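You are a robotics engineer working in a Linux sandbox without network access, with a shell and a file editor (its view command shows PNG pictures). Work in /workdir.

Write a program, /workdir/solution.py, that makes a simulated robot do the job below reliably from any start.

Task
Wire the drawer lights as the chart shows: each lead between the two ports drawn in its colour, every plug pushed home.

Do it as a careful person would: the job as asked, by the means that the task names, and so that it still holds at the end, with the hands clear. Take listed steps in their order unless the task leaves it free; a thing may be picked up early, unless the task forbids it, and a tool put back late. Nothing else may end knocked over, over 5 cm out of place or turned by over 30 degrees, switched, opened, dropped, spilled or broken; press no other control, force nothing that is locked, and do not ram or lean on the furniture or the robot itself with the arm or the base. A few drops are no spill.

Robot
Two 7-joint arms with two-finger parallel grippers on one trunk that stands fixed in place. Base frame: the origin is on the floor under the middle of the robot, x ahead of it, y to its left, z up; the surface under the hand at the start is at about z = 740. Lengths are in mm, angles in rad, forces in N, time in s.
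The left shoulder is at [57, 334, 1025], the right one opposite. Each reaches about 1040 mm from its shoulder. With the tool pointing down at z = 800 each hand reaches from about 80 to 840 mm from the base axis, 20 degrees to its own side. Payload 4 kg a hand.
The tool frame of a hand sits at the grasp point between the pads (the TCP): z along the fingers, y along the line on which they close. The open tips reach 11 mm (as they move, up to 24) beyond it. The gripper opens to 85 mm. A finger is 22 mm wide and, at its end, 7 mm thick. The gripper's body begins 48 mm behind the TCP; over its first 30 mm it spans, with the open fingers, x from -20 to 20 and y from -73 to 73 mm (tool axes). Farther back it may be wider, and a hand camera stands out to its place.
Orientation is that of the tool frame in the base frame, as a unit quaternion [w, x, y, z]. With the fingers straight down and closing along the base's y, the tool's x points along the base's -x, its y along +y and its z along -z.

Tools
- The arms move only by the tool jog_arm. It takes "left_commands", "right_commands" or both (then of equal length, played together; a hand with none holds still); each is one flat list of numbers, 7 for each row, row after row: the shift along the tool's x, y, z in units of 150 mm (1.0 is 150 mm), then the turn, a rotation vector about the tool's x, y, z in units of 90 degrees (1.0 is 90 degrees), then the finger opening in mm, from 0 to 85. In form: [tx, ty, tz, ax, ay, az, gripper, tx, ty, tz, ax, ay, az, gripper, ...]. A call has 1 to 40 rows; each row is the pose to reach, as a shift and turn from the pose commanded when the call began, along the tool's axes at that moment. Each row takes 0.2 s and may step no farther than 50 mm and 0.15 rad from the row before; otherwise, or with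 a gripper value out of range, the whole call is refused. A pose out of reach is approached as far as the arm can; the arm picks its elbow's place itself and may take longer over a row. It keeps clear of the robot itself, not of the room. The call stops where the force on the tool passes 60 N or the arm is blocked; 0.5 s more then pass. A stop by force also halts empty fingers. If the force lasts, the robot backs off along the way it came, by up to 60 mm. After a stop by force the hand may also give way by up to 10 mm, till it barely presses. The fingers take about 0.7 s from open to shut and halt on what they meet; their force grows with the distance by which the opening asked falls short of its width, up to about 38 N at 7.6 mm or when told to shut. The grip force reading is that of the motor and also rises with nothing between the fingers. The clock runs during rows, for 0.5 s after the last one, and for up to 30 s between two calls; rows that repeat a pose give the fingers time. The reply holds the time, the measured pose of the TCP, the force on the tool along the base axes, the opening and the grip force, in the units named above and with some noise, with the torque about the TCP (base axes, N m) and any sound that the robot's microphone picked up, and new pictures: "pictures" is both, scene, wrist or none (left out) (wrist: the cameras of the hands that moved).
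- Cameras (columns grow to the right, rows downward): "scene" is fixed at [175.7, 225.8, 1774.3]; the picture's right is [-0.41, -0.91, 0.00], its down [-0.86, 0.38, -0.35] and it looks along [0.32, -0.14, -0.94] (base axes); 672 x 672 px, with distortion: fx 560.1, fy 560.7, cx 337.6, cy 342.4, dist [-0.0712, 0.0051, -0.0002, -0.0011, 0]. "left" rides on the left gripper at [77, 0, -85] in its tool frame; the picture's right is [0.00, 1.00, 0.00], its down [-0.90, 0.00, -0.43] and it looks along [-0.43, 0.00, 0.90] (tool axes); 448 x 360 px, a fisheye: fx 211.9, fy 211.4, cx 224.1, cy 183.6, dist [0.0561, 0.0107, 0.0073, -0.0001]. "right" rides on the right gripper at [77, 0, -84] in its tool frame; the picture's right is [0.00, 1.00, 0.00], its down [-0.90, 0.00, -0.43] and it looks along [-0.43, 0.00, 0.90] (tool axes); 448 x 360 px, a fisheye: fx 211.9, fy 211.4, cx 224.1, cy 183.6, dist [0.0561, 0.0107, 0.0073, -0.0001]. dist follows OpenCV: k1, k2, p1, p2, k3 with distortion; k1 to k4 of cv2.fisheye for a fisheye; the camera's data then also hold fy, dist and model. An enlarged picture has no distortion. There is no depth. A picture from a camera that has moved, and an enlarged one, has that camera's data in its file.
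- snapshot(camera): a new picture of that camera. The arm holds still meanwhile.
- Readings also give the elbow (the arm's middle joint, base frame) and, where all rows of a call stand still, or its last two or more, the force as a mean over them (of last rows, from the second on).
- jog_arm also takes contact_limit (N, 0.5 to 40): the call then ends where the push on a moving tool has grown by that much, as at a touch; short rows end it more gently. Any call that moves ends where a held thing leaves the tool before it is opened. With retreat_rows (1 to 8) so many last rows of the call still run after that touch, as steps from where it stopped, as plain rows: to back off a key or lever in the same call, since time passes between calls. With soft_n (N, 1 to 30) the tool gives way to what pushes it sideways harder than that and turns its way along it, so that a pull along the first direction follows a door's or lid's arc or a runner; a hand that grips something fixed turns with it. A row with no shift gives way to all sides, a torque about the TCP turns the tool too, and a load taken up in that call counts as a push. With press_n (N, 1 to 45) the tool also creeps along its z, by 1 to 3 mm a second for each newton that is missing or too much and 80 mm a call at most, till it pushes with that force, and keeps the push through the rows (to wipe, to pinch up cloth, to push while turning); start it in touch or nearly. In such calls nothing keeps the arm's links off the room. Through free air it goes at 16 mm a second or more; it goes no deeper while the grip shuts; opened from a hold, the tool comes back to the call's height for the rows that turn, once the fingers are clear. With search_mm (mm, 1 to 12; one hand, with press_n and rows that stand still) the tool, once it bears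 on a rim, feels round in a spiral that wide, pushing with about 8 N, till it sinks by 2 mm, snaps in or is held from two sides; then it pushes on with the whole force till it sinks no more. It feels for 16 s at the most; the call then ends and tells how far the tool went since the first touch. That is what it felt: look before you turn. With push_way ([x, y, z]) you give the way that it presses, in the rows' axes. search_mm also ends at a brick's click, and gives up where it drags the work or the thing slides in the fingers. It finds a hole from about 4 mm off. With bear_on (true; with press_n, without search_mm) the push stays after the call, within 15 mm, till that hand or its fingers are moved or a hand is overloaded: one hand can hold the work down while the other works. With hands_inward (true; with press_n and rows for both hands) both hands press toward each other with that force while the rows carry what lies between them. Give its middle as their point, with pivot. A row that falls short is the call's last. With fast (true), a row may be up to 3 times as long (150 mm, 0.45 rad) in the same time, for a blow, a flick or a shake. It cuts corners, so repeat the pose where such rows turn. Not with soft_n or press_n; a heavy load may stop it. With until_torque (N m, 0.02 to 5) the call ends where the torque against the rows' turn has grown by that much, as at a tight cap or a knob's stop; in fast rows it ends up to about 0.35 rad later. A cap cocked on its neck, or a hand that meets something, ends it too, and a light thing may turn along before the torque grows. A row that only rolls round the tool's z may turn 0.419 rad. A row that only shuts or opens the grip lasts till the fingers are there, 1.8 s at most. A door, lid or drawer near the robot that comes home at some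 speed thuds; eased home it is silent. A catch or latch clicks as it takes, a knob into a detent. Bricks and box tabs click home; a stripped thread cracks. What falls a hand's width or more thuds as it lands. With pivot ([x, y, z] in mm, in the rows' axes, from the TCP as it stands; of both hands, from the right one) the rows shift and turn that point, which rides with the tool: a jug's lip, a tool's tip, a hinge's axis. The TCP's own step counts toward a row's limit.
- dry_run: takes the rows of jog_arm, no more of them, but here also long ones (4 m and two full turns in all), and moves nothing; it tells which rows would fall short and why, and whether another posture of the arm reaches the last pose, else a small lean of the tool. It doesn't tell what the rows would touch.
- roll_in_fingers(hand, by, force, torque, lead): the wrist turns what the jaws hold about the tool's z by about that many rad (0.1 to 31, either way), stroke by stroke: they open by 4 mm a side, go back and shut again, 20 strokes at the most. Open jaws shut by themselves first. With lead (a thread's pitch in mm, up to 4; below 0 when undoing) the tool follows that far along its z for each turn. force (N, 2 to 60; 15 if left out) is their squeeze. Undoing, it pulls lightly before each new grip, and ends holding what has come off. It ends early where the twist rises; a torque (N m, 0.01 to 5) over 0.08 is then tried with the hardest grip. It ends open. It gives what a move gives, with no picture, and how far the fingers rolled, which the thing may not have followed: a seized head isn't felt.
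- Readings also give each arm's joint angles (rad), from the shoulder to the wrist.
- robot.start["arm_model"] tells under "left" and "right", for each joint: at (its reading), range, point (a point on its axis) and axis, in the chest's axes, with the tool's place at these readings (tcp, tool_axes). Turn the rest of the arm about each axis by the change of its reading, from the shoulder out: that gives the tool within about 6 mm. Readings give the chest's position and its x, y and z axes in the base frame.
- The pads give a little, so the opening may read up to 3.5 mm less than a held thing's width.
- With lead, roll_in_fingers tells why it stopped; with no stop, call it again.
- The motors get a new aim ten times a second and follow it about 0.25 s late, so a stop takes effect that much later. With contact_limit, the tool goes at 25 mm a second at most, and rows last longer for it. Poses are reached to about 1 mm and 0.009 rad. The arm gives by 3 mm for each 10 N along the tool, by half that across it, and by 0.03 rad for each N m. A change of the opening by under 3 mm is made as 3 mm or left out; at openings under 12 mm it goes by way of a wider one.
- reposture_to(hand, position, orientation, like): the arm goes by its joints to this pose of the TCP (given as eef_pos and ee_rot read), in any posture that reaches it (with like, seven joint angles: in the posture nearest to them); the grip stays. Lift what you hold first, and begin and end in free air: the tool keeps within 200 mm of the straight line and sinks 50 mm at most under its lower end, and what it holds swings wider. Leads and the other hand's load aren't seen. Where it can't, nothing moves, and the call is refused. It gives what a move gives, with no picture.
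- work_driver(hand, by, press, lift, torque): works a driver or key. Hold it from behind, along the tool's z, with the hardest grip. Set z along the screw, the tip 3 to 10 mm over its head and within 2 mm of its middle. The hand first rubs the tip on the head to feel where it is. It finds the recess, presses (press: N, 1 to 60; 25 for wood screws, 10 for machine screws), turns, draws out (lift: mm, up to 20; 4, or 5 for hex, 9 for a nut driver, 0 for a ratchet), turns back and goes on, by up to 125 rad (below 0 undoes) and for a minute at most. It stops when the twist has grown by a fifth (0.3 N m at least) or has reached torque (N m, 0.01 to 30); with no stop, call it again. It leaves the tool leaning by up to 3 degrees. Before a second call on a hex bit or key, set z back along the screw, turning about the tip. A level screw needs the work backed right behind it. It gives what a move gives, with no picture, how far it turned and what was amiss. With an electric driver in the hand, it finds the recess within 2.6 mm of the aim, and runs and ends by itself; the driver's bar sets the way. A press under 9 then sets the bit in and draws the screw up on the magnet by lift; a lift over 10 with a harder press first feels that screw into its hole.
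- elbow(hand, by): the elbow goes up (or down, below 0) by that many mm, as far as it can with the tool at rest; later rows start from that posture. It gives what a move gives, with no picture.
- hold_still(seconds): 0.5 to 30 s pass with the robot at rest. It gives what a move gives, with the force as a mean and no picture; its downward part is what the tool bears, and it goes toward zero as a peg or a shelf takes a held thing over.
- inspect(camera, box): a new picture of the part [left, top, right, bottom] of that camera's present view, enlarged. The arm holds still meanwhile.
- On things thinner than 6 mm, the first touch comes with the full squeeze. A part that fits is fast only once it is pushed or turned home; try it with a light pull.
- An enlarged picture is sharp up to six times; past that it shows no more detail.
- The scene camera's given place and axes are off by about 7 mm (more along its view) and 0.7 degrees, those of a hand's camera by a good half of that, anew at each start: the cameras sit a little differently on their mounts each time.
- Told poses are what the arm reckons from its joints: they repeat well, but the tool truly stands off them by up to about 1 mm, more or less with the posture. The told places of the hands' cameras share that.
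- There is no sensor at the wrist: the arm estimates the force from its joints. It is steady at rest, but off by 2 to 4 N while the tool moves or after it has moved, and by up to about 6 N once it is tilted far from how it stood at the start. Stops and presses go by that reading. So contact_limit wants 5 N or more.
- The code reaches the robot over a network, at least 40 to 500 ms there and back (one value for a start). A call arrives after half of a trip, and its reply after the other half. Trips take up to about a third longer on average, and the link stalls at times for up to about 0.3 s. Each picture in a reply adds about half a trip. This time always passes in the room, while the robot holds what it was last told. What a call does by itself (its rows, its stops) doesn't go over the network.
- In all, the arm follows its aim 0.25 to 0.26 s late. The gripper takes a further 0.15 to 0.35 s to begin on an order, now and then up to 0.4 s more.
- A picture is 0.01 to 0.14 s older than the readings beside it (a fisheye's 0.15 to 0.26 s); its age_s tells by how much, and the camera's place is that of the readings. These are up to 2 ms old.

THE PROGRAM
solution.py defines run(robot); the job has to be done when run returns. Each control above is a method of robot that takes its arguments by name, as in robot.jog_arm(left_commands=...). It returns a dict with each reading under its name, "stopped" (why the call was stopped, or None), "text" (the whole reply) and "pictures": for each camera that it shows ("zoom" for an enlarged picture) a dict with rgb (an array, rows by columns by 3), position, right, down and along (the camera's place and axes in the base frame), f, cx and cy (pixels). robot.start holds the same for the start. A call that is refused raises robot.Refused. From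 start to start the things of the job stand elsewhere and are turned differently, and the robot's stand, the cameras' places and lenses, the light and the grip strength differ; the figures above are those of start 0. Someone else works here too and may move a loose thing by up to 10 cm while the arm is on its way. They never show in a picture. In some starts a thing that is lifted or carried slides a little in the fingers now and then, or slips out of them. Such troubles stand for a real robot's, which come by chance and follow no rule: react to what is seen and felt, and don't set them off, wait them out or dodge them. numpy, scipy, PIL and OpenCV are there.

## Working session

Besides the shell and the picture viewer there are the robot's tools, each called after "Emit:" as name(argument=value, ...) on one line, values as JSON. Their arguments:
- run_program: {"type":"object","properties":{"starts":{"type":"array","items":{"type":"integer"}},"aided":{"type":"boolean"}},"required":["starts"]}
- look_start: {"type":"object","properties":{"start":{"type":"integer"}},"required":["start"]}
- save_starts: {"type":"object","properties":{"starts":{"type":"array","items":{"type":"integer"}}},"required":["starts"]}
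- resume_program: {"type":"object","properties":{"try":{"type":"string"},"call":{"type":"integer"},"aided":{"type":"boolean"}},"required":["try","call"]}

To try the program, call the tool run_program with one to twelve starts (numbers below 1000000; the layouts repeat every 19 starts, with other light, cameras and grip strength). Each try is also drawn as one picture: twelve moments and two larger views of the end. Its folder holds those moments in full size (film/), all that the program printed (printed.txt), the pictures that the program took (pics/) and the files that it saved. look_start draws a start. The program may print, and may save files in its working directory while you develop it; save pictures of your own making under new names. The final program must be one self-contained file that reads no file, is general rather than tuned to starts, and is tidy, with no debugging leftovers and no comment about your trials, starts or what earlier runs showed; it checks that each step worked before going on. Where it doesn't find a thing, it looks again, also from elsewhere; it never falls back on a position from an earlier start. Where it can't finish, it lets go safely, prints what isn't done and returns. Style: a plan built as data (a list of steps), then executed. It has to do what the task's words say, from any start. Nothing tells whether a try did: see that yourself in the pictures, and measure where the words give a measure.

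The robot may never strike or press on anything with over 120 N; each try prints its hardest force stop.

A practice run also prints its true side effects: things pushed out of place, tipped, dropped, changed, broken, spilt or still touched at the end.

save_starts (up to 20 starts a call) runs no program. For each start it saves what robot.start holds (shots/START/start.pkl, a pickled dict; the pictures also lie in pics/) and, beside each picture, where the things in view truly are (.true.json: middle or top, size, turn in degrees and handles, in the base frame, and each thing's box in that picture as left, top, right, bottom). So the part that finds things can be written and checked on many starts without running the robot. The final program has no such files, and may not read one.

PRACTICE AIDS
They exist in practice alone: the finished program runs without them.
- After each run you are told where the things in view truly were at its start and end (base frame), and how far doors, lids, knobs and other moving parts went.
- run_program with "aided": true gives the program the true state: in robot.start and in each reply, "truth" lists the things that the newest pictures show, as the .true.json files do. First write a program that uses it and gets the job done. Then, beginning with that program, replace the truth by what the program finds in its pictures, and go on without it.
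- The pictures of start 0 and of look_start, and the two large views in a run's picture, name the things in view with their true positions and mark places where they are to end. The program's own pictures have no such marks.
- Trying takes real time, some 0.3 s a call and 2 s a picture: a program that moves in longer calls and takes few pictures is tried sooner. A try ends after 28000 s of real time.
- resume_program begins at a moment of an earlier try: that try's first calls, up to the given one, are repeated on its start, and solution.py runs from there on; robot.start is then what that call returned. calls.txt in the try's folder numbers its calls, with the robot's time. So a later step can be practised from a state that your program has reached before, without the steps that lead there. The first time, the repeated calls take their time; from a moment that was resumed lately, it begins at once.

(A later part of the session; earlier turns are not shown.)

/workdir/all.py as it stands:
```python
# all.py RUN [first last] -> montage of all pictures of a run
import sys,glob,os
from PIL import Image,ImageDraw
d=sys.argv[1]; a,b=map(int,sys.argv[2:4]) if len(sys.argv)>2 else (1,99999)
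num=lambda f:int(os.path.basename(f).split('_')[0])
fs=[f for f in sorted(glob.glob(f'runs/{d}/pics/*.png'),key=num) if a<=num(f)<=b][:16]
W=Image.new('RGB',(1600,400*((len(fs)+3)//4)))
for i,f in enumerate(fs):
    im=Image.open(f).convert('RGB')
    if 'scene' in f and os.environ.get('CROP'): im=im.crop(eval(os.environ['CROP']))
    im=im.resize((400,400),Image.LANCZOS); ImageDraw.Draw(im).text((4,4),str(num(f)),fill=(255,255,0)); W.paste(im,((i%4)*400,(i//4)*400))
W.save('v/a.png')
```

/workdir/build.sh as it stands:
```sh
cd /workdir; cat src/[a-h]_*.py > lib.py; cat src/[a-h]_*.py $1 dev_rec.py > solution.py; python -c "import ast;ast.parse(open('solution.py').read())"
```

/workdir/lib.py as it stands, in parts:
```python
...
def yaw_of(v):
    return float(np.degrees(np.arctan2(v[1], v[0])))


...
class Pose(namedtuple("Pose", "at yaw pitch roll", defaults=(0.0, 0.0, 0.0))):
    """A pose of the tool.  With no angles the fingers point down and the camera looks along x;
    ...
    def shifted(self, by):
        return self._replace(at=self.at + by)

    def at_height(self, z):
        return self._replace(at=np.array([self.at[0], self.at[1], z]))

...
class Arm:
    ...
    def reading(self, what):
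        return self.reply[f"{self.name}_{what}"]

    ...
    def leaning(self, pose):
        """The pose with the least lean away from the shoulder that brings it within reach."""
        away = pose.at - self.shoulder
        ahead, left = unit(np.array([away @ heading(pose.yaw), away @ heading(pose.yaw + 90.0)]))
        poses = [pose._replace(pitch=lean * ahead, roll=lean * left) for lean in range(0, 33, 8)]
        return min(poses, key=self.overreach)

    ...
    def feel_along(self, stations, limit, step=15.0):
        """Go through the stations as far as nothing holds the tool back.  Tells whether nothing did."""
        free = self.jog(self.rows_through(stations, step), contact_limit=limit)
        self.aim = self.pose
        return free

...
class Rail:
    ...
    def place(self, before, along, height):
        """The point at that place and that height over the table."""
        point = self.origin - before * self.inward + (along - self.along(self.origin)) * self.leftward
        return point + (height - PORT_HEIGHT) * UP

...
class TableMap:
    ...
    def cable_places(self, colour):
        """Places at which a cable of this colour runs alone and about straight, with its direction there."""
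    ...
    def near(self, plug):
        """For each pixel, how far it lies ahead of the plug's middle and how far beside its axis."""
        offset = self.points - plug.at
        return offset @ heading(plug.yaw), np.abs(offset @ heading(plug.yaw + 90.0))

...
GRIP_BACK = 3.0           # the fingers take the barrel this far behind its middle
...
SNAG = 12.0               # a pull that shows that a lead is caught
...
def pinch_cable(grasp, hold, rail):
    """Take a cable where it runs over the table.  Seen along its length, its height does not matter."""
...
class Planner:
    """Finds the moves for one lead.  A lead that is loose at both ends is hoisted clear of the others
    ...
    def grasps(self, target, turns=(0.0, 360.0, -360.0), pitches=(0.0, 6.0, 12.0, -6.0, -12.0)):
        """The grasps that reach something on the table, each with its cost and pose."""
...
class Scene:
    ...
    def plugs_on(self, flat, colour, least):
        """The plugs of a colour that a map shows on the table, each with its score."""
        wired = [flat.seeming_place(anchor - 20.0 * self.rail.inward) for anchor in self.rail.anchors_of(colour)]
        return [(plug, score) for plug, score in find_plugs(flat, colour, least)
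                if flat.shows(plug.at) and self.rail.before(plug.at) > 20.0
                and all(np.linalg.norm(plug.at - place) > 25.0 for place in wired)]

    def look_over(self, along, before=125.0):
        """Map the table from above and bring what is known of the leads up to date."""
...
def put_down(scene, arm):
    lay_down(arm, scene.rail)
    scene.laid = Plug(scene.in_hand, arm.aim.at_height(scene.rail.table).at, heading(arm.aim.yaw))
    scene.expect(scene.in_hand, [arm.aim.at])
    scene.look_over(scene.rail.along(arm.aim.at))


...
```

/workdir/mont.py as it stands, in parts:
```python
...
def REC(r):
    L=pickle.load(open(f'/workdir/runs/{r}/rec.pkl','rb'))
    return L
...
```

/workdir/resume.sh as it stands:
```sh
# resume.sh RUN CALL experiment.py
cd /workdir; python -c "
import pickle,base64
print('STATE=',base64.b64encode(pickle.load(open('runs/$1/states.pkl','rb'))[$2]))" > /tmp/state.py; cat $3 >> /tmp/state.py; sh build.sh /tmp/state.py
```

View /workdir/v/a.png

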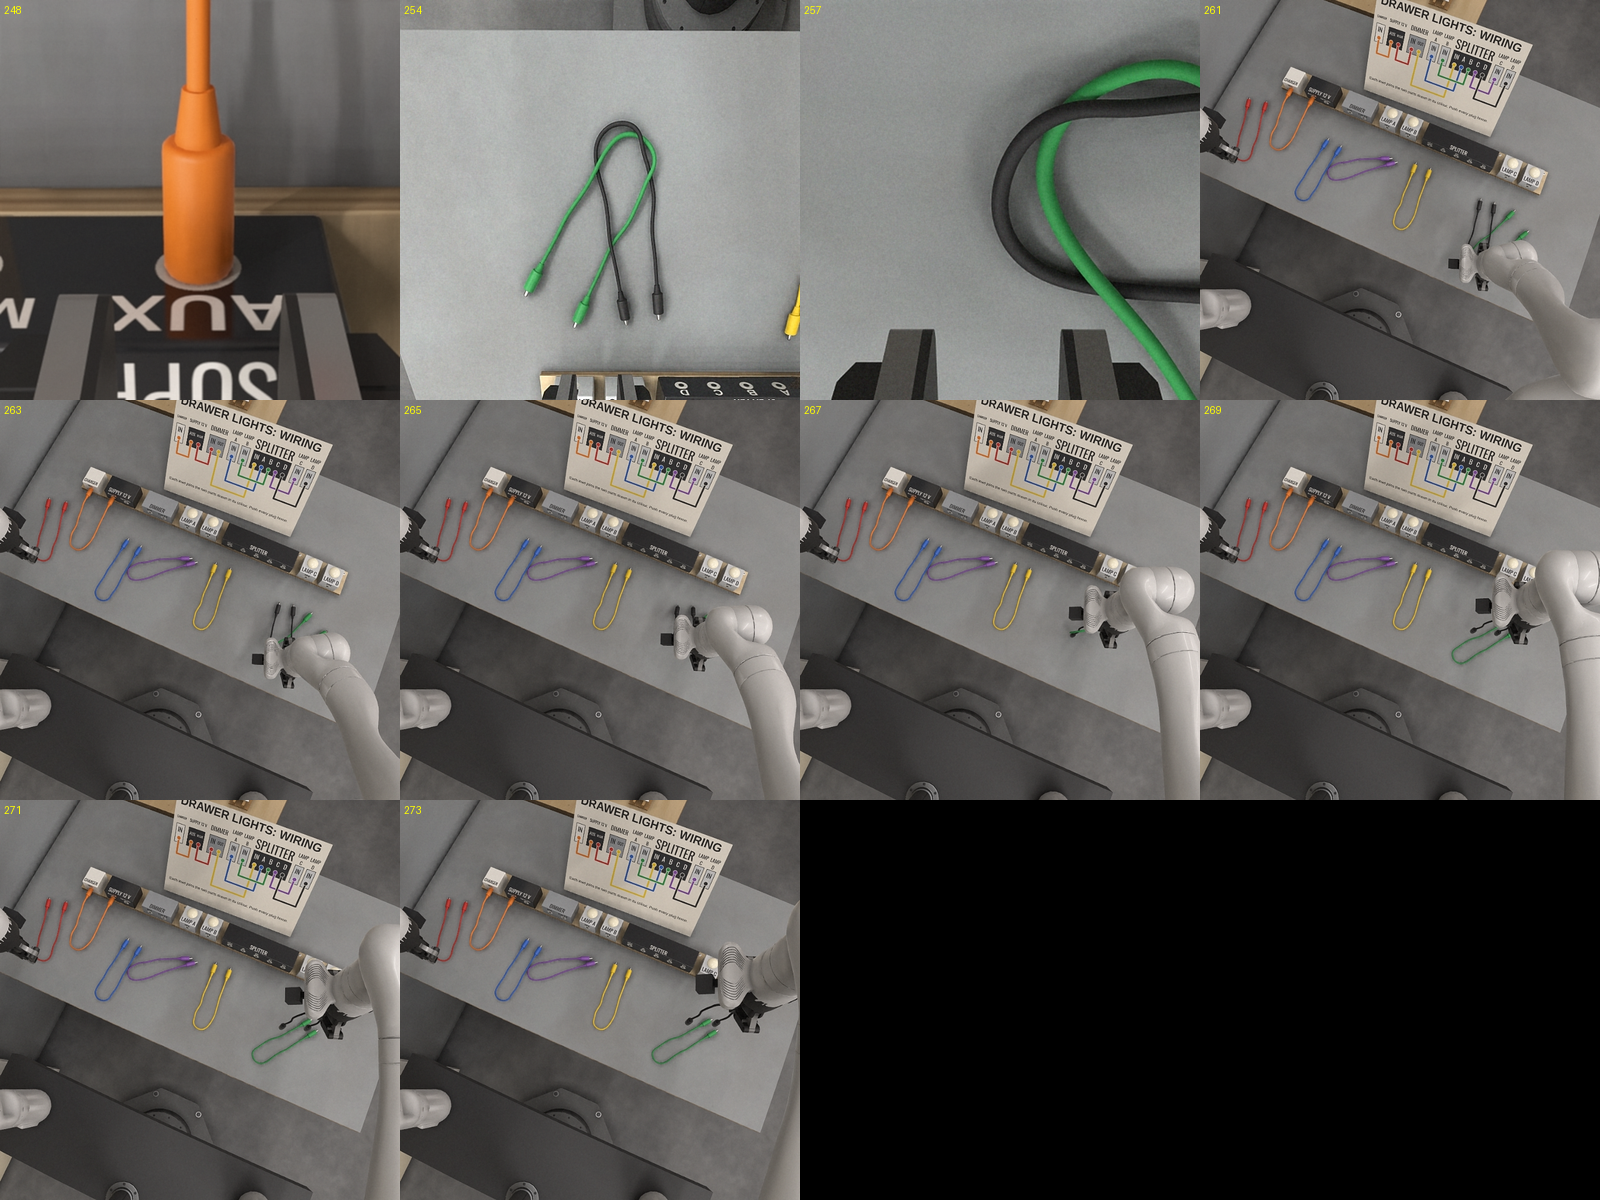

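```bash
cd /workdir && sed -n 60,100p runs/034_start125/dev.txt | cut -c1-160; cat > e15.py <<'EOF'
def bends(scene, flat, colour):
    plugs=[p for p,_ in scene.plugs_on(flat,colour,0.85)][:2]
    def hind(hold):
        ahead, aside = flat.near(hold)
        under = (np.abs(ahead + GRIP_BACK) < 13.0) & (aside < 18.0)
        others = sum(share[under].sum() for c, share in flat.shares.items() if c!=colour)
        return others, min(np.linalg.norm(hold.at-p.at) for p in plugs)
    hs=sorted(flat.cable_places(colour),key=lambda h:-hind(h)[1])
    for h in hs[:10]: print('  bend',colour,h.at.round(),round(h.yaw),np.round(hind(h)))
    return hs
def experiment(scene):
    C='green'
    rail=scene.rail
    flat=scene.look_over(-340.0)
    hold=bends(scene,flat,C)[0]
    pl=Planner(scene,C)
    cost,grasp,low=min(pl.grasps(hold,(0.0,180.0,-180.0),(0.0,)),key=lambda o:o[0])
    arm=grasp.arm
    pinch_cable(grasp,hold,rail)
    REC.snapshot(camera='scene')
    plugs=np.mean([p.at for p in scene.loose if p.colour==C],axis=0)
    s=arm.aim
    for h,part in ((90,0.05),(160,0.25),(230,0.5),(300,0.5),(380,0.5),(450,0.5)):
        print(arm.feel_along([arm.leaning(s.shifted((plugs-hold.at)*part).at_height(rail.table+h))],SNAG),arm.reading('opening'))
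        REC.snapshot(camera='scene')
    yaw=s.yaw-yaw_of(plugs-hold.at)
    for before,h in ((110,450),(110,250),(150,200),(220,140),(280,80)):
        print(arm.feel_along([arm.leaning(Pose(rail.place(before,-150.0,h),yaw))],SNAG),arm.reading('opening'))
        REC.snapshot(camera='scene')
    scene.in_hand=C
    put_down(scene,arm)
    REC.snapshot(camera='scene')
EOF
sh resume.sh 034_start125 241 e15.py
```

```text
[222]   first [ 615.6 -282.   746.4] -24.2 1.0 guess [ 617. -282.  746.] -20
[225]   plug [ 615.7 -282.1  746.3] -24.2 0.0 1.0 [ 0. 16.] over table -0.2
[225]   grasp z 768.4 shift 0.0
[229]   opening 12.7 held [-2.8 -0.3 22. ] [-1.    -0.004 -0.001] [0.4 0.1 0.1]
[232]   in hand [-3.2 -0.2 22. ] [-1.     0.001 -0.001] tip [-24.8  -0.2  21.9] 1.0 12.7
[234]   carried True [ 624. -362.  820.] [-0.3, 0.0, -0.6] 12.7
[236]   laid down [ 624. -362.  769.] 0
[244] STEP the first black plug
[247]  find black -281 [(611.0, -306.0, 30, 1.33, 0.0, 0.0), (499.0, -257.0, 90, 1.29, 0.0, 0.0)]
[248]  take black  [ 611. -306.  746.] right [30.  0.  0.] port 13 cost -2 clock 473.1 [(574.0, -308.0, 1190.0, 30.0, 7.0, -4.0), (524.0, -147.0, 1190.0, -0.0, 
[251]   first [ 610.8 -307.5  746.4] 31.9 0.99 guess [ 611. -306.  746.] 30
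[254]   plug [ 610.1 -307.4  748. ] 32.0 -0.1 0.99 [0. 0.] over table 1.6
[254]   grasp z 765.4 shift 0.0
[260]   opening 12.7 held [-3.6  0.  19.5] [-1.    -0.002 -0.001] [-0.6 -0.3 -0.3]
[263]   in hand [-4.1  0.1 19.4] [-1.     0.001 -0.001] tip [-25.7   0.2  19.4] 1.0 12.7
[265]   carried True [ 653. -292.  870.] [0.1, 1.2, 1.0] 12.7
[268]   in hand [-3.8  0.2 19.5] [-1.    -0.    -0.001] tip [-25.4   0.2  19.4] 1.0 12.7
[268]   hole off [ 0.    0.03 -0.29] [0.88]
[271]   push 14.0 tip [ 4.2 -0.  -1.7] [-9.2, -0.1, 2.1] [ 0.1 -0.8 -0.1]  542.6
[272]   push 20.0 tip [ 8.  -0.2 -1.7] [-16.3, -0.2, 3.4] [ 0.2 -1.1 -0.1]  544.0
[273]   push 27.0 tip [10.1 -0.  -2.5] [-26.4, -2.2, 6.2] [ 0.2 -1.8 -0.2] heard: snap 545.6
[274]   eased [10.2 -0.  -2.3] [0.3, -0.3, -4.2]
[278]   home? black [ 0.9 -0.1  0. ] 0.97
[285]   pulled -29.474051108415356 [-0.4, 0.2, -0.3] 12.7 heard: pop
[287]   carried True [ 625. -122.  821.] [0.4, 0.3, 2.0] 12.7
[289]   laid down [ 624. -123.  768.] 0
[294] the first black plug: the green lead came along with it
[297]  find green -272 [(548.0, -173.0, -60, 1.21, 0.0, 287.0), (533.0, -178.0, -60, 1.21, 0.0, 280.0), (515.0, -106.0, 100, 0.91, 0.0, 0.0)]
[298]  take green  [ 548. -173.  746.] right [-60.   0.   0.] port None cost 27 clock 629.9 [(547.0, -171.0, 1190.0, -60.0, 2.0, 8.0), (624.0, -362.0, 1190.0, -
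[301]   first [ 548.  -174.5  746.4] -53.2 0.99 guess [ 548. -173.  746.] -60
[304]   plug [ 548.  -174.2  746.9] -55.1 -5.5 0.99 [  0. 284.] over table 0.5
[304]   grasp z 768.4 shift 27.0
[310]   opening 12.7 held [-3.5 -0.2 21.7] [-0.995  0.002  0.098] [-0.2  0.5  0.1]
[313]   in hand [ 0.4 -0.1 21.6] [-0.995  0.002  0.1  ] tip [-21.1  -0.1  23.7] 1.0 12.7
[313] the first black plug: the green plug has shifted in the fingers
[315]   carried True [ 624. -361.  820.] [0.1, 0.3, 0.8] 12.7
[317]   laid down [ 625. -361.  768.] 0
[325]  find green -325 [(569.0, -290.0, 40, 1.34, 0.0, 9.0), (626.0, -361.0, 20, 1.33, 0.0, 1.0)]
[326]  take green  [ 626. -361.  746.] right [20.  0.  0.] port None cost 10 clock 710.7 [(574.0, -362.0, 1190.0, 20.0, 7.0, -3.0), (582.0, -402.0, 1190.0, -0.0
[329]   first [ 626.  -361.7  746.4] 18.8 1.0 guess [ 626. -361.  746.] 20
[332]   plug [ 625.2 -361.4  748.3] 16.2 -9.1 1.0 [0. 0.] over table 1.9
```

Emit:
resume_program(try="034_start125", call=241)

```text
start 125: the program crashed; ended at 483 s after 10 calls; force stops 0; side effects: lr green lead is still touched; lr black lead is still touched; picture: runs/040_start125/film.png
truly, at the start (base frame, mm): orange lead middle [550.0, 182.0, 744.0]; orange plug middle [653.0, 218.0, 746.0], turned -83.0 degrees; orange plug middle [660.0, 175.0, 746.0], turned -85.0 degrees; red lead middle [477.0, 434.0, 743.0]; red plug middle [582.0, 465.0, 746.0], turned -86.0 degrees; red plug middle [585.0, 419.0, 746.0], turned -86.0 degrees; yellow lead middle [522.0, 3.0, 743.0]; yellow plug middle [628.0, 31.0, 746.0], turned -87.0 degrees; yellow plug middle [630.0, -15.0, 746.0], turned -87.0 degrees; blue lead middle [483.0, 296.0, 743.0]; blue plug middle [591.0, 308.0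, 746.0], turned -96.0 degrees; blue plug middle [586.0, 262.0, 746.0], turned -96.0 degrees; green lead middle [504.0, -256.0, 745.0]; green plug middle [616.0, -282.0, 746.0], turned -114.0 degrees; green plug middle [576.0, -337.0, 746.0], turned -122.0 degrees; purple lead middle [539.0, 136.0, 744.0]
truly, at the end (base frame, mm): orange lead middle [588.0, 439.0, 756.0]; orange plug middle [692.0, 475.0, 774.0], turned -90.0 degrees; orange plug middle [692.0, 400.0, 774.0], turned -90.0 degrees; red lead middle [517.0, 539.0, 743.0]; red plug middle [615.0, 592.0, 747.0], turned -74.0 degrees; red plug middle [627.0, 537.0, 747.0], turned -77.0 degrees; yellow lead middle [522.0, 3.0, 743.0]; yellow plug middle [628.0, 31.0, 746.0], turned -87.0 degrees; yellow plug middle [630.0, -15.0, 746.0], turned -87.0 degrees; blue lead middle [483.0, 296.0, 743.0]; blue plug middle [591.0, 308.0, 746.0], turned -96.0 degrees; blue plug middle [586.0, 262.0, 747.0], turned -96.0 degrees; green lead middle [536.0, -403.0, 747.0]; green plug middle [636.0, -359.0, 749.0], turned -87.0 degrees; green plug middle [644.0, -462.0, 747.0], turned -108.0 degrees; purple lead middle [557.0, 198.0, 743.0]
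Traceback (most recent call last):
  File "solution.py", line 1736, in run
    try: (experiment(_load(STATE,rec)) if 'STATE' in globals() else _run(rec))
          ~~~~~~~~~~^^^^^^^^^^^^^^^^^^
  File "solution.py", line 1668, in experiment
    pinch_cable(grasp,hold,rail)
    ~~~~~~~~~~~^^^^^^^^^^^^^^^^^
  File "solution.py", line 917, in pinch_cable
    raise Trouble(f"the fingers missed the {hold.colour} cable")
<run_path>.Trouble: the fingers missed the green cable
```

```bash
cd /workdir && cat runs/040_start125/dev.txt; python all.py 040_start125 286 999
```

```text
[4]   bend green [ 462. -404.  746.] 105 [ 46. 176.]
[4]   bend green [ 463. -407.  746.] 111 [ 64. 176.]
[4]   bend green [ 466. -413.  746.] 122 [ 87. 175.]
[4]   bend green [ 467. -414.  746.] 125 [ 90. 174.]
[4]   bend green [ 462. -396.  746.] 87 [ 10. 174.]
[4]   bend green [ 467. -412.  746.] 122 [ 94. 174.]
[4]   bend green [ 463. -388.  746.] 63 [  4. 172.]
[4]   bend green [ 467. -385.  746.] 50 [  3. 167.]
[4]   bend green [ 471. -380.  746.] 37 [  0. 162.]
[4]   bend green [ 475. -379.  746.] 33 [  3. 158.]
[9]   pinch [ 463. -404.  746.] 105 -1.0 [-0.3  0.3  2.4]
```

View /workdir/v/a.png

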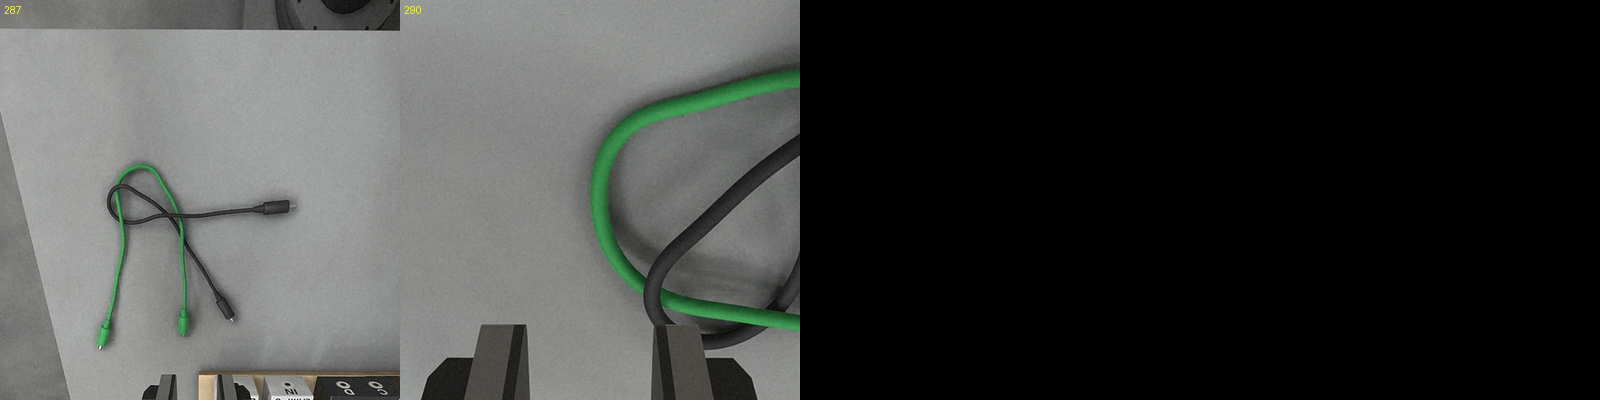

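```bash
cd /workdir && python - <<'EOF'
from mont import *
for r in ('040_start125','039_start125'):
    L=REC(r)
    for i,(n,k,rep) in enumerate(L[:12]):
        if n=='jog_arm': print(i,len(k['right_commands'])//7 if 'right_commands' in k else 'L',np.round(np.array(k.get('right_commands',[0]*7)[-7:-4])*150,1),rep['right_eef_pos'],rep['right_contact_force'],rep['right_opening'],rep['stopped'])
print(L[10][2]['text'])
EOF
grep -h -A1 ' pinch ' runs/0[23]*/dev.txt | grep -v '^--' | cut -c1-120 | head -60
```

```text
2 2 [-0.2 21.4  0. ] [579.3, -340.4, 984.7] [-0.6, -0.4, 0.3] 19.5 None
5 12 [116.4 -66.7 149.6] [461.5, -406.4, 835.7] [0.1, 1.5, 1.3] 19.5 None
8 13 [-0.4  1.4 54.6] [463.8, -406.4, 781.0] [-0.8, 0.6, 1.3] 19.5 None
9 7 [-0.2 -0.  16. ] [463.6, -406.6, 767.3] [-0.5, 0.8, 7.1] 19.5 None
10 3 [0. 0. 0.] [465.6, -406.0, 767.5] [0.9, 0.6, 5.4] 0.0 None
2 L [0 0 0] [400.6, -399.3, 1039.8] [-1.2, 0.9, 0.1] 19.5 None
3 7 [-179.1  139.6   54.9] [579.4, -259.5, 984.0] [-2.4, 0.3, 1.8] 19.5 None
6 11 [151.   11.1 149.4] [428.1, -249.2, 835.3] [-0.2, 0.1, 0.9] 19.5 None
9 13 [ 0.   1.  54.5] [429.4, -248.9, 780.7] [-1.0, -0.7, 0.9] 19.5 None
10 7 [ 0.1 -0.1 15.9] [430.3, -249.0, 767.5] [-0.9, 1.4, 8.7] 19.5 None
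11 3 [0. 0. 0.] [432.4, -248.2, 767.5] [2.4, 1.3, 6.3] 3.1 None
clock: 404.9
left_eef_pos: [400.4, 399.6, 1040.9]
left_ee_rot: [-0.004, -0.001, 1.0, 0.0]
left_contact_force: [-1.1, -0.8, 1.2]
left_wrist_torque: [0.07, -0.08, -0.14]
left_opening: 22.3
left_grasp_force: 0.1
left_joint angles: [0.878, 0.243, 1.342, 1.778, 2.899, -1.321, 0.518]
left_elbow: [136.0, 254.2, 1432.1]
right_eef_pos: [430.3, -249.0, 767.5]
right_ee_rot: [0.001, 0.574, 0.819, -0.001]
right_contact_force: [-0.9, 1.4, 8.7]
right_wrist_torque: [-0.33, -0.05, 0.27]
right_opening: 19.5
right_grasp_force: 0.0
right_joint angles: [-0.012, 0.668, -0.319, 2.073, -2.691, -0.468, -1.871]
right_elbow: [319.0, -338.9, 1355.8]
right joints allow a turn about the tool's z of: [1.396, -5.76]
chest position: [0.0, 0.0, 1024.7]
chest axes: [[1.0, 0.0, 0.0001], [0.0, 1.0, -0.0001], [-0.0001, 0.0001, 1.0]]
[144]   pinch [ 635. -442.  746.] 71 9.0 [-0.3 -0.1 -0.4]
[145]   opening 2.1
[118]   pinch [ 596. -103.  746.] 11 1.0 [-0.1 -0.1  2.9]
[119]   opening 6.4
[10]   pinch [ 543. -200.  746.] 92 0.0 [-0.3 -0.3 -0.3]
[11]   opening 3.2
[10]   pinch [ 428. -246.  746.] 110 -1.0 [ 1.1 -0.3  2.6]
[11]   opening 3.1
```

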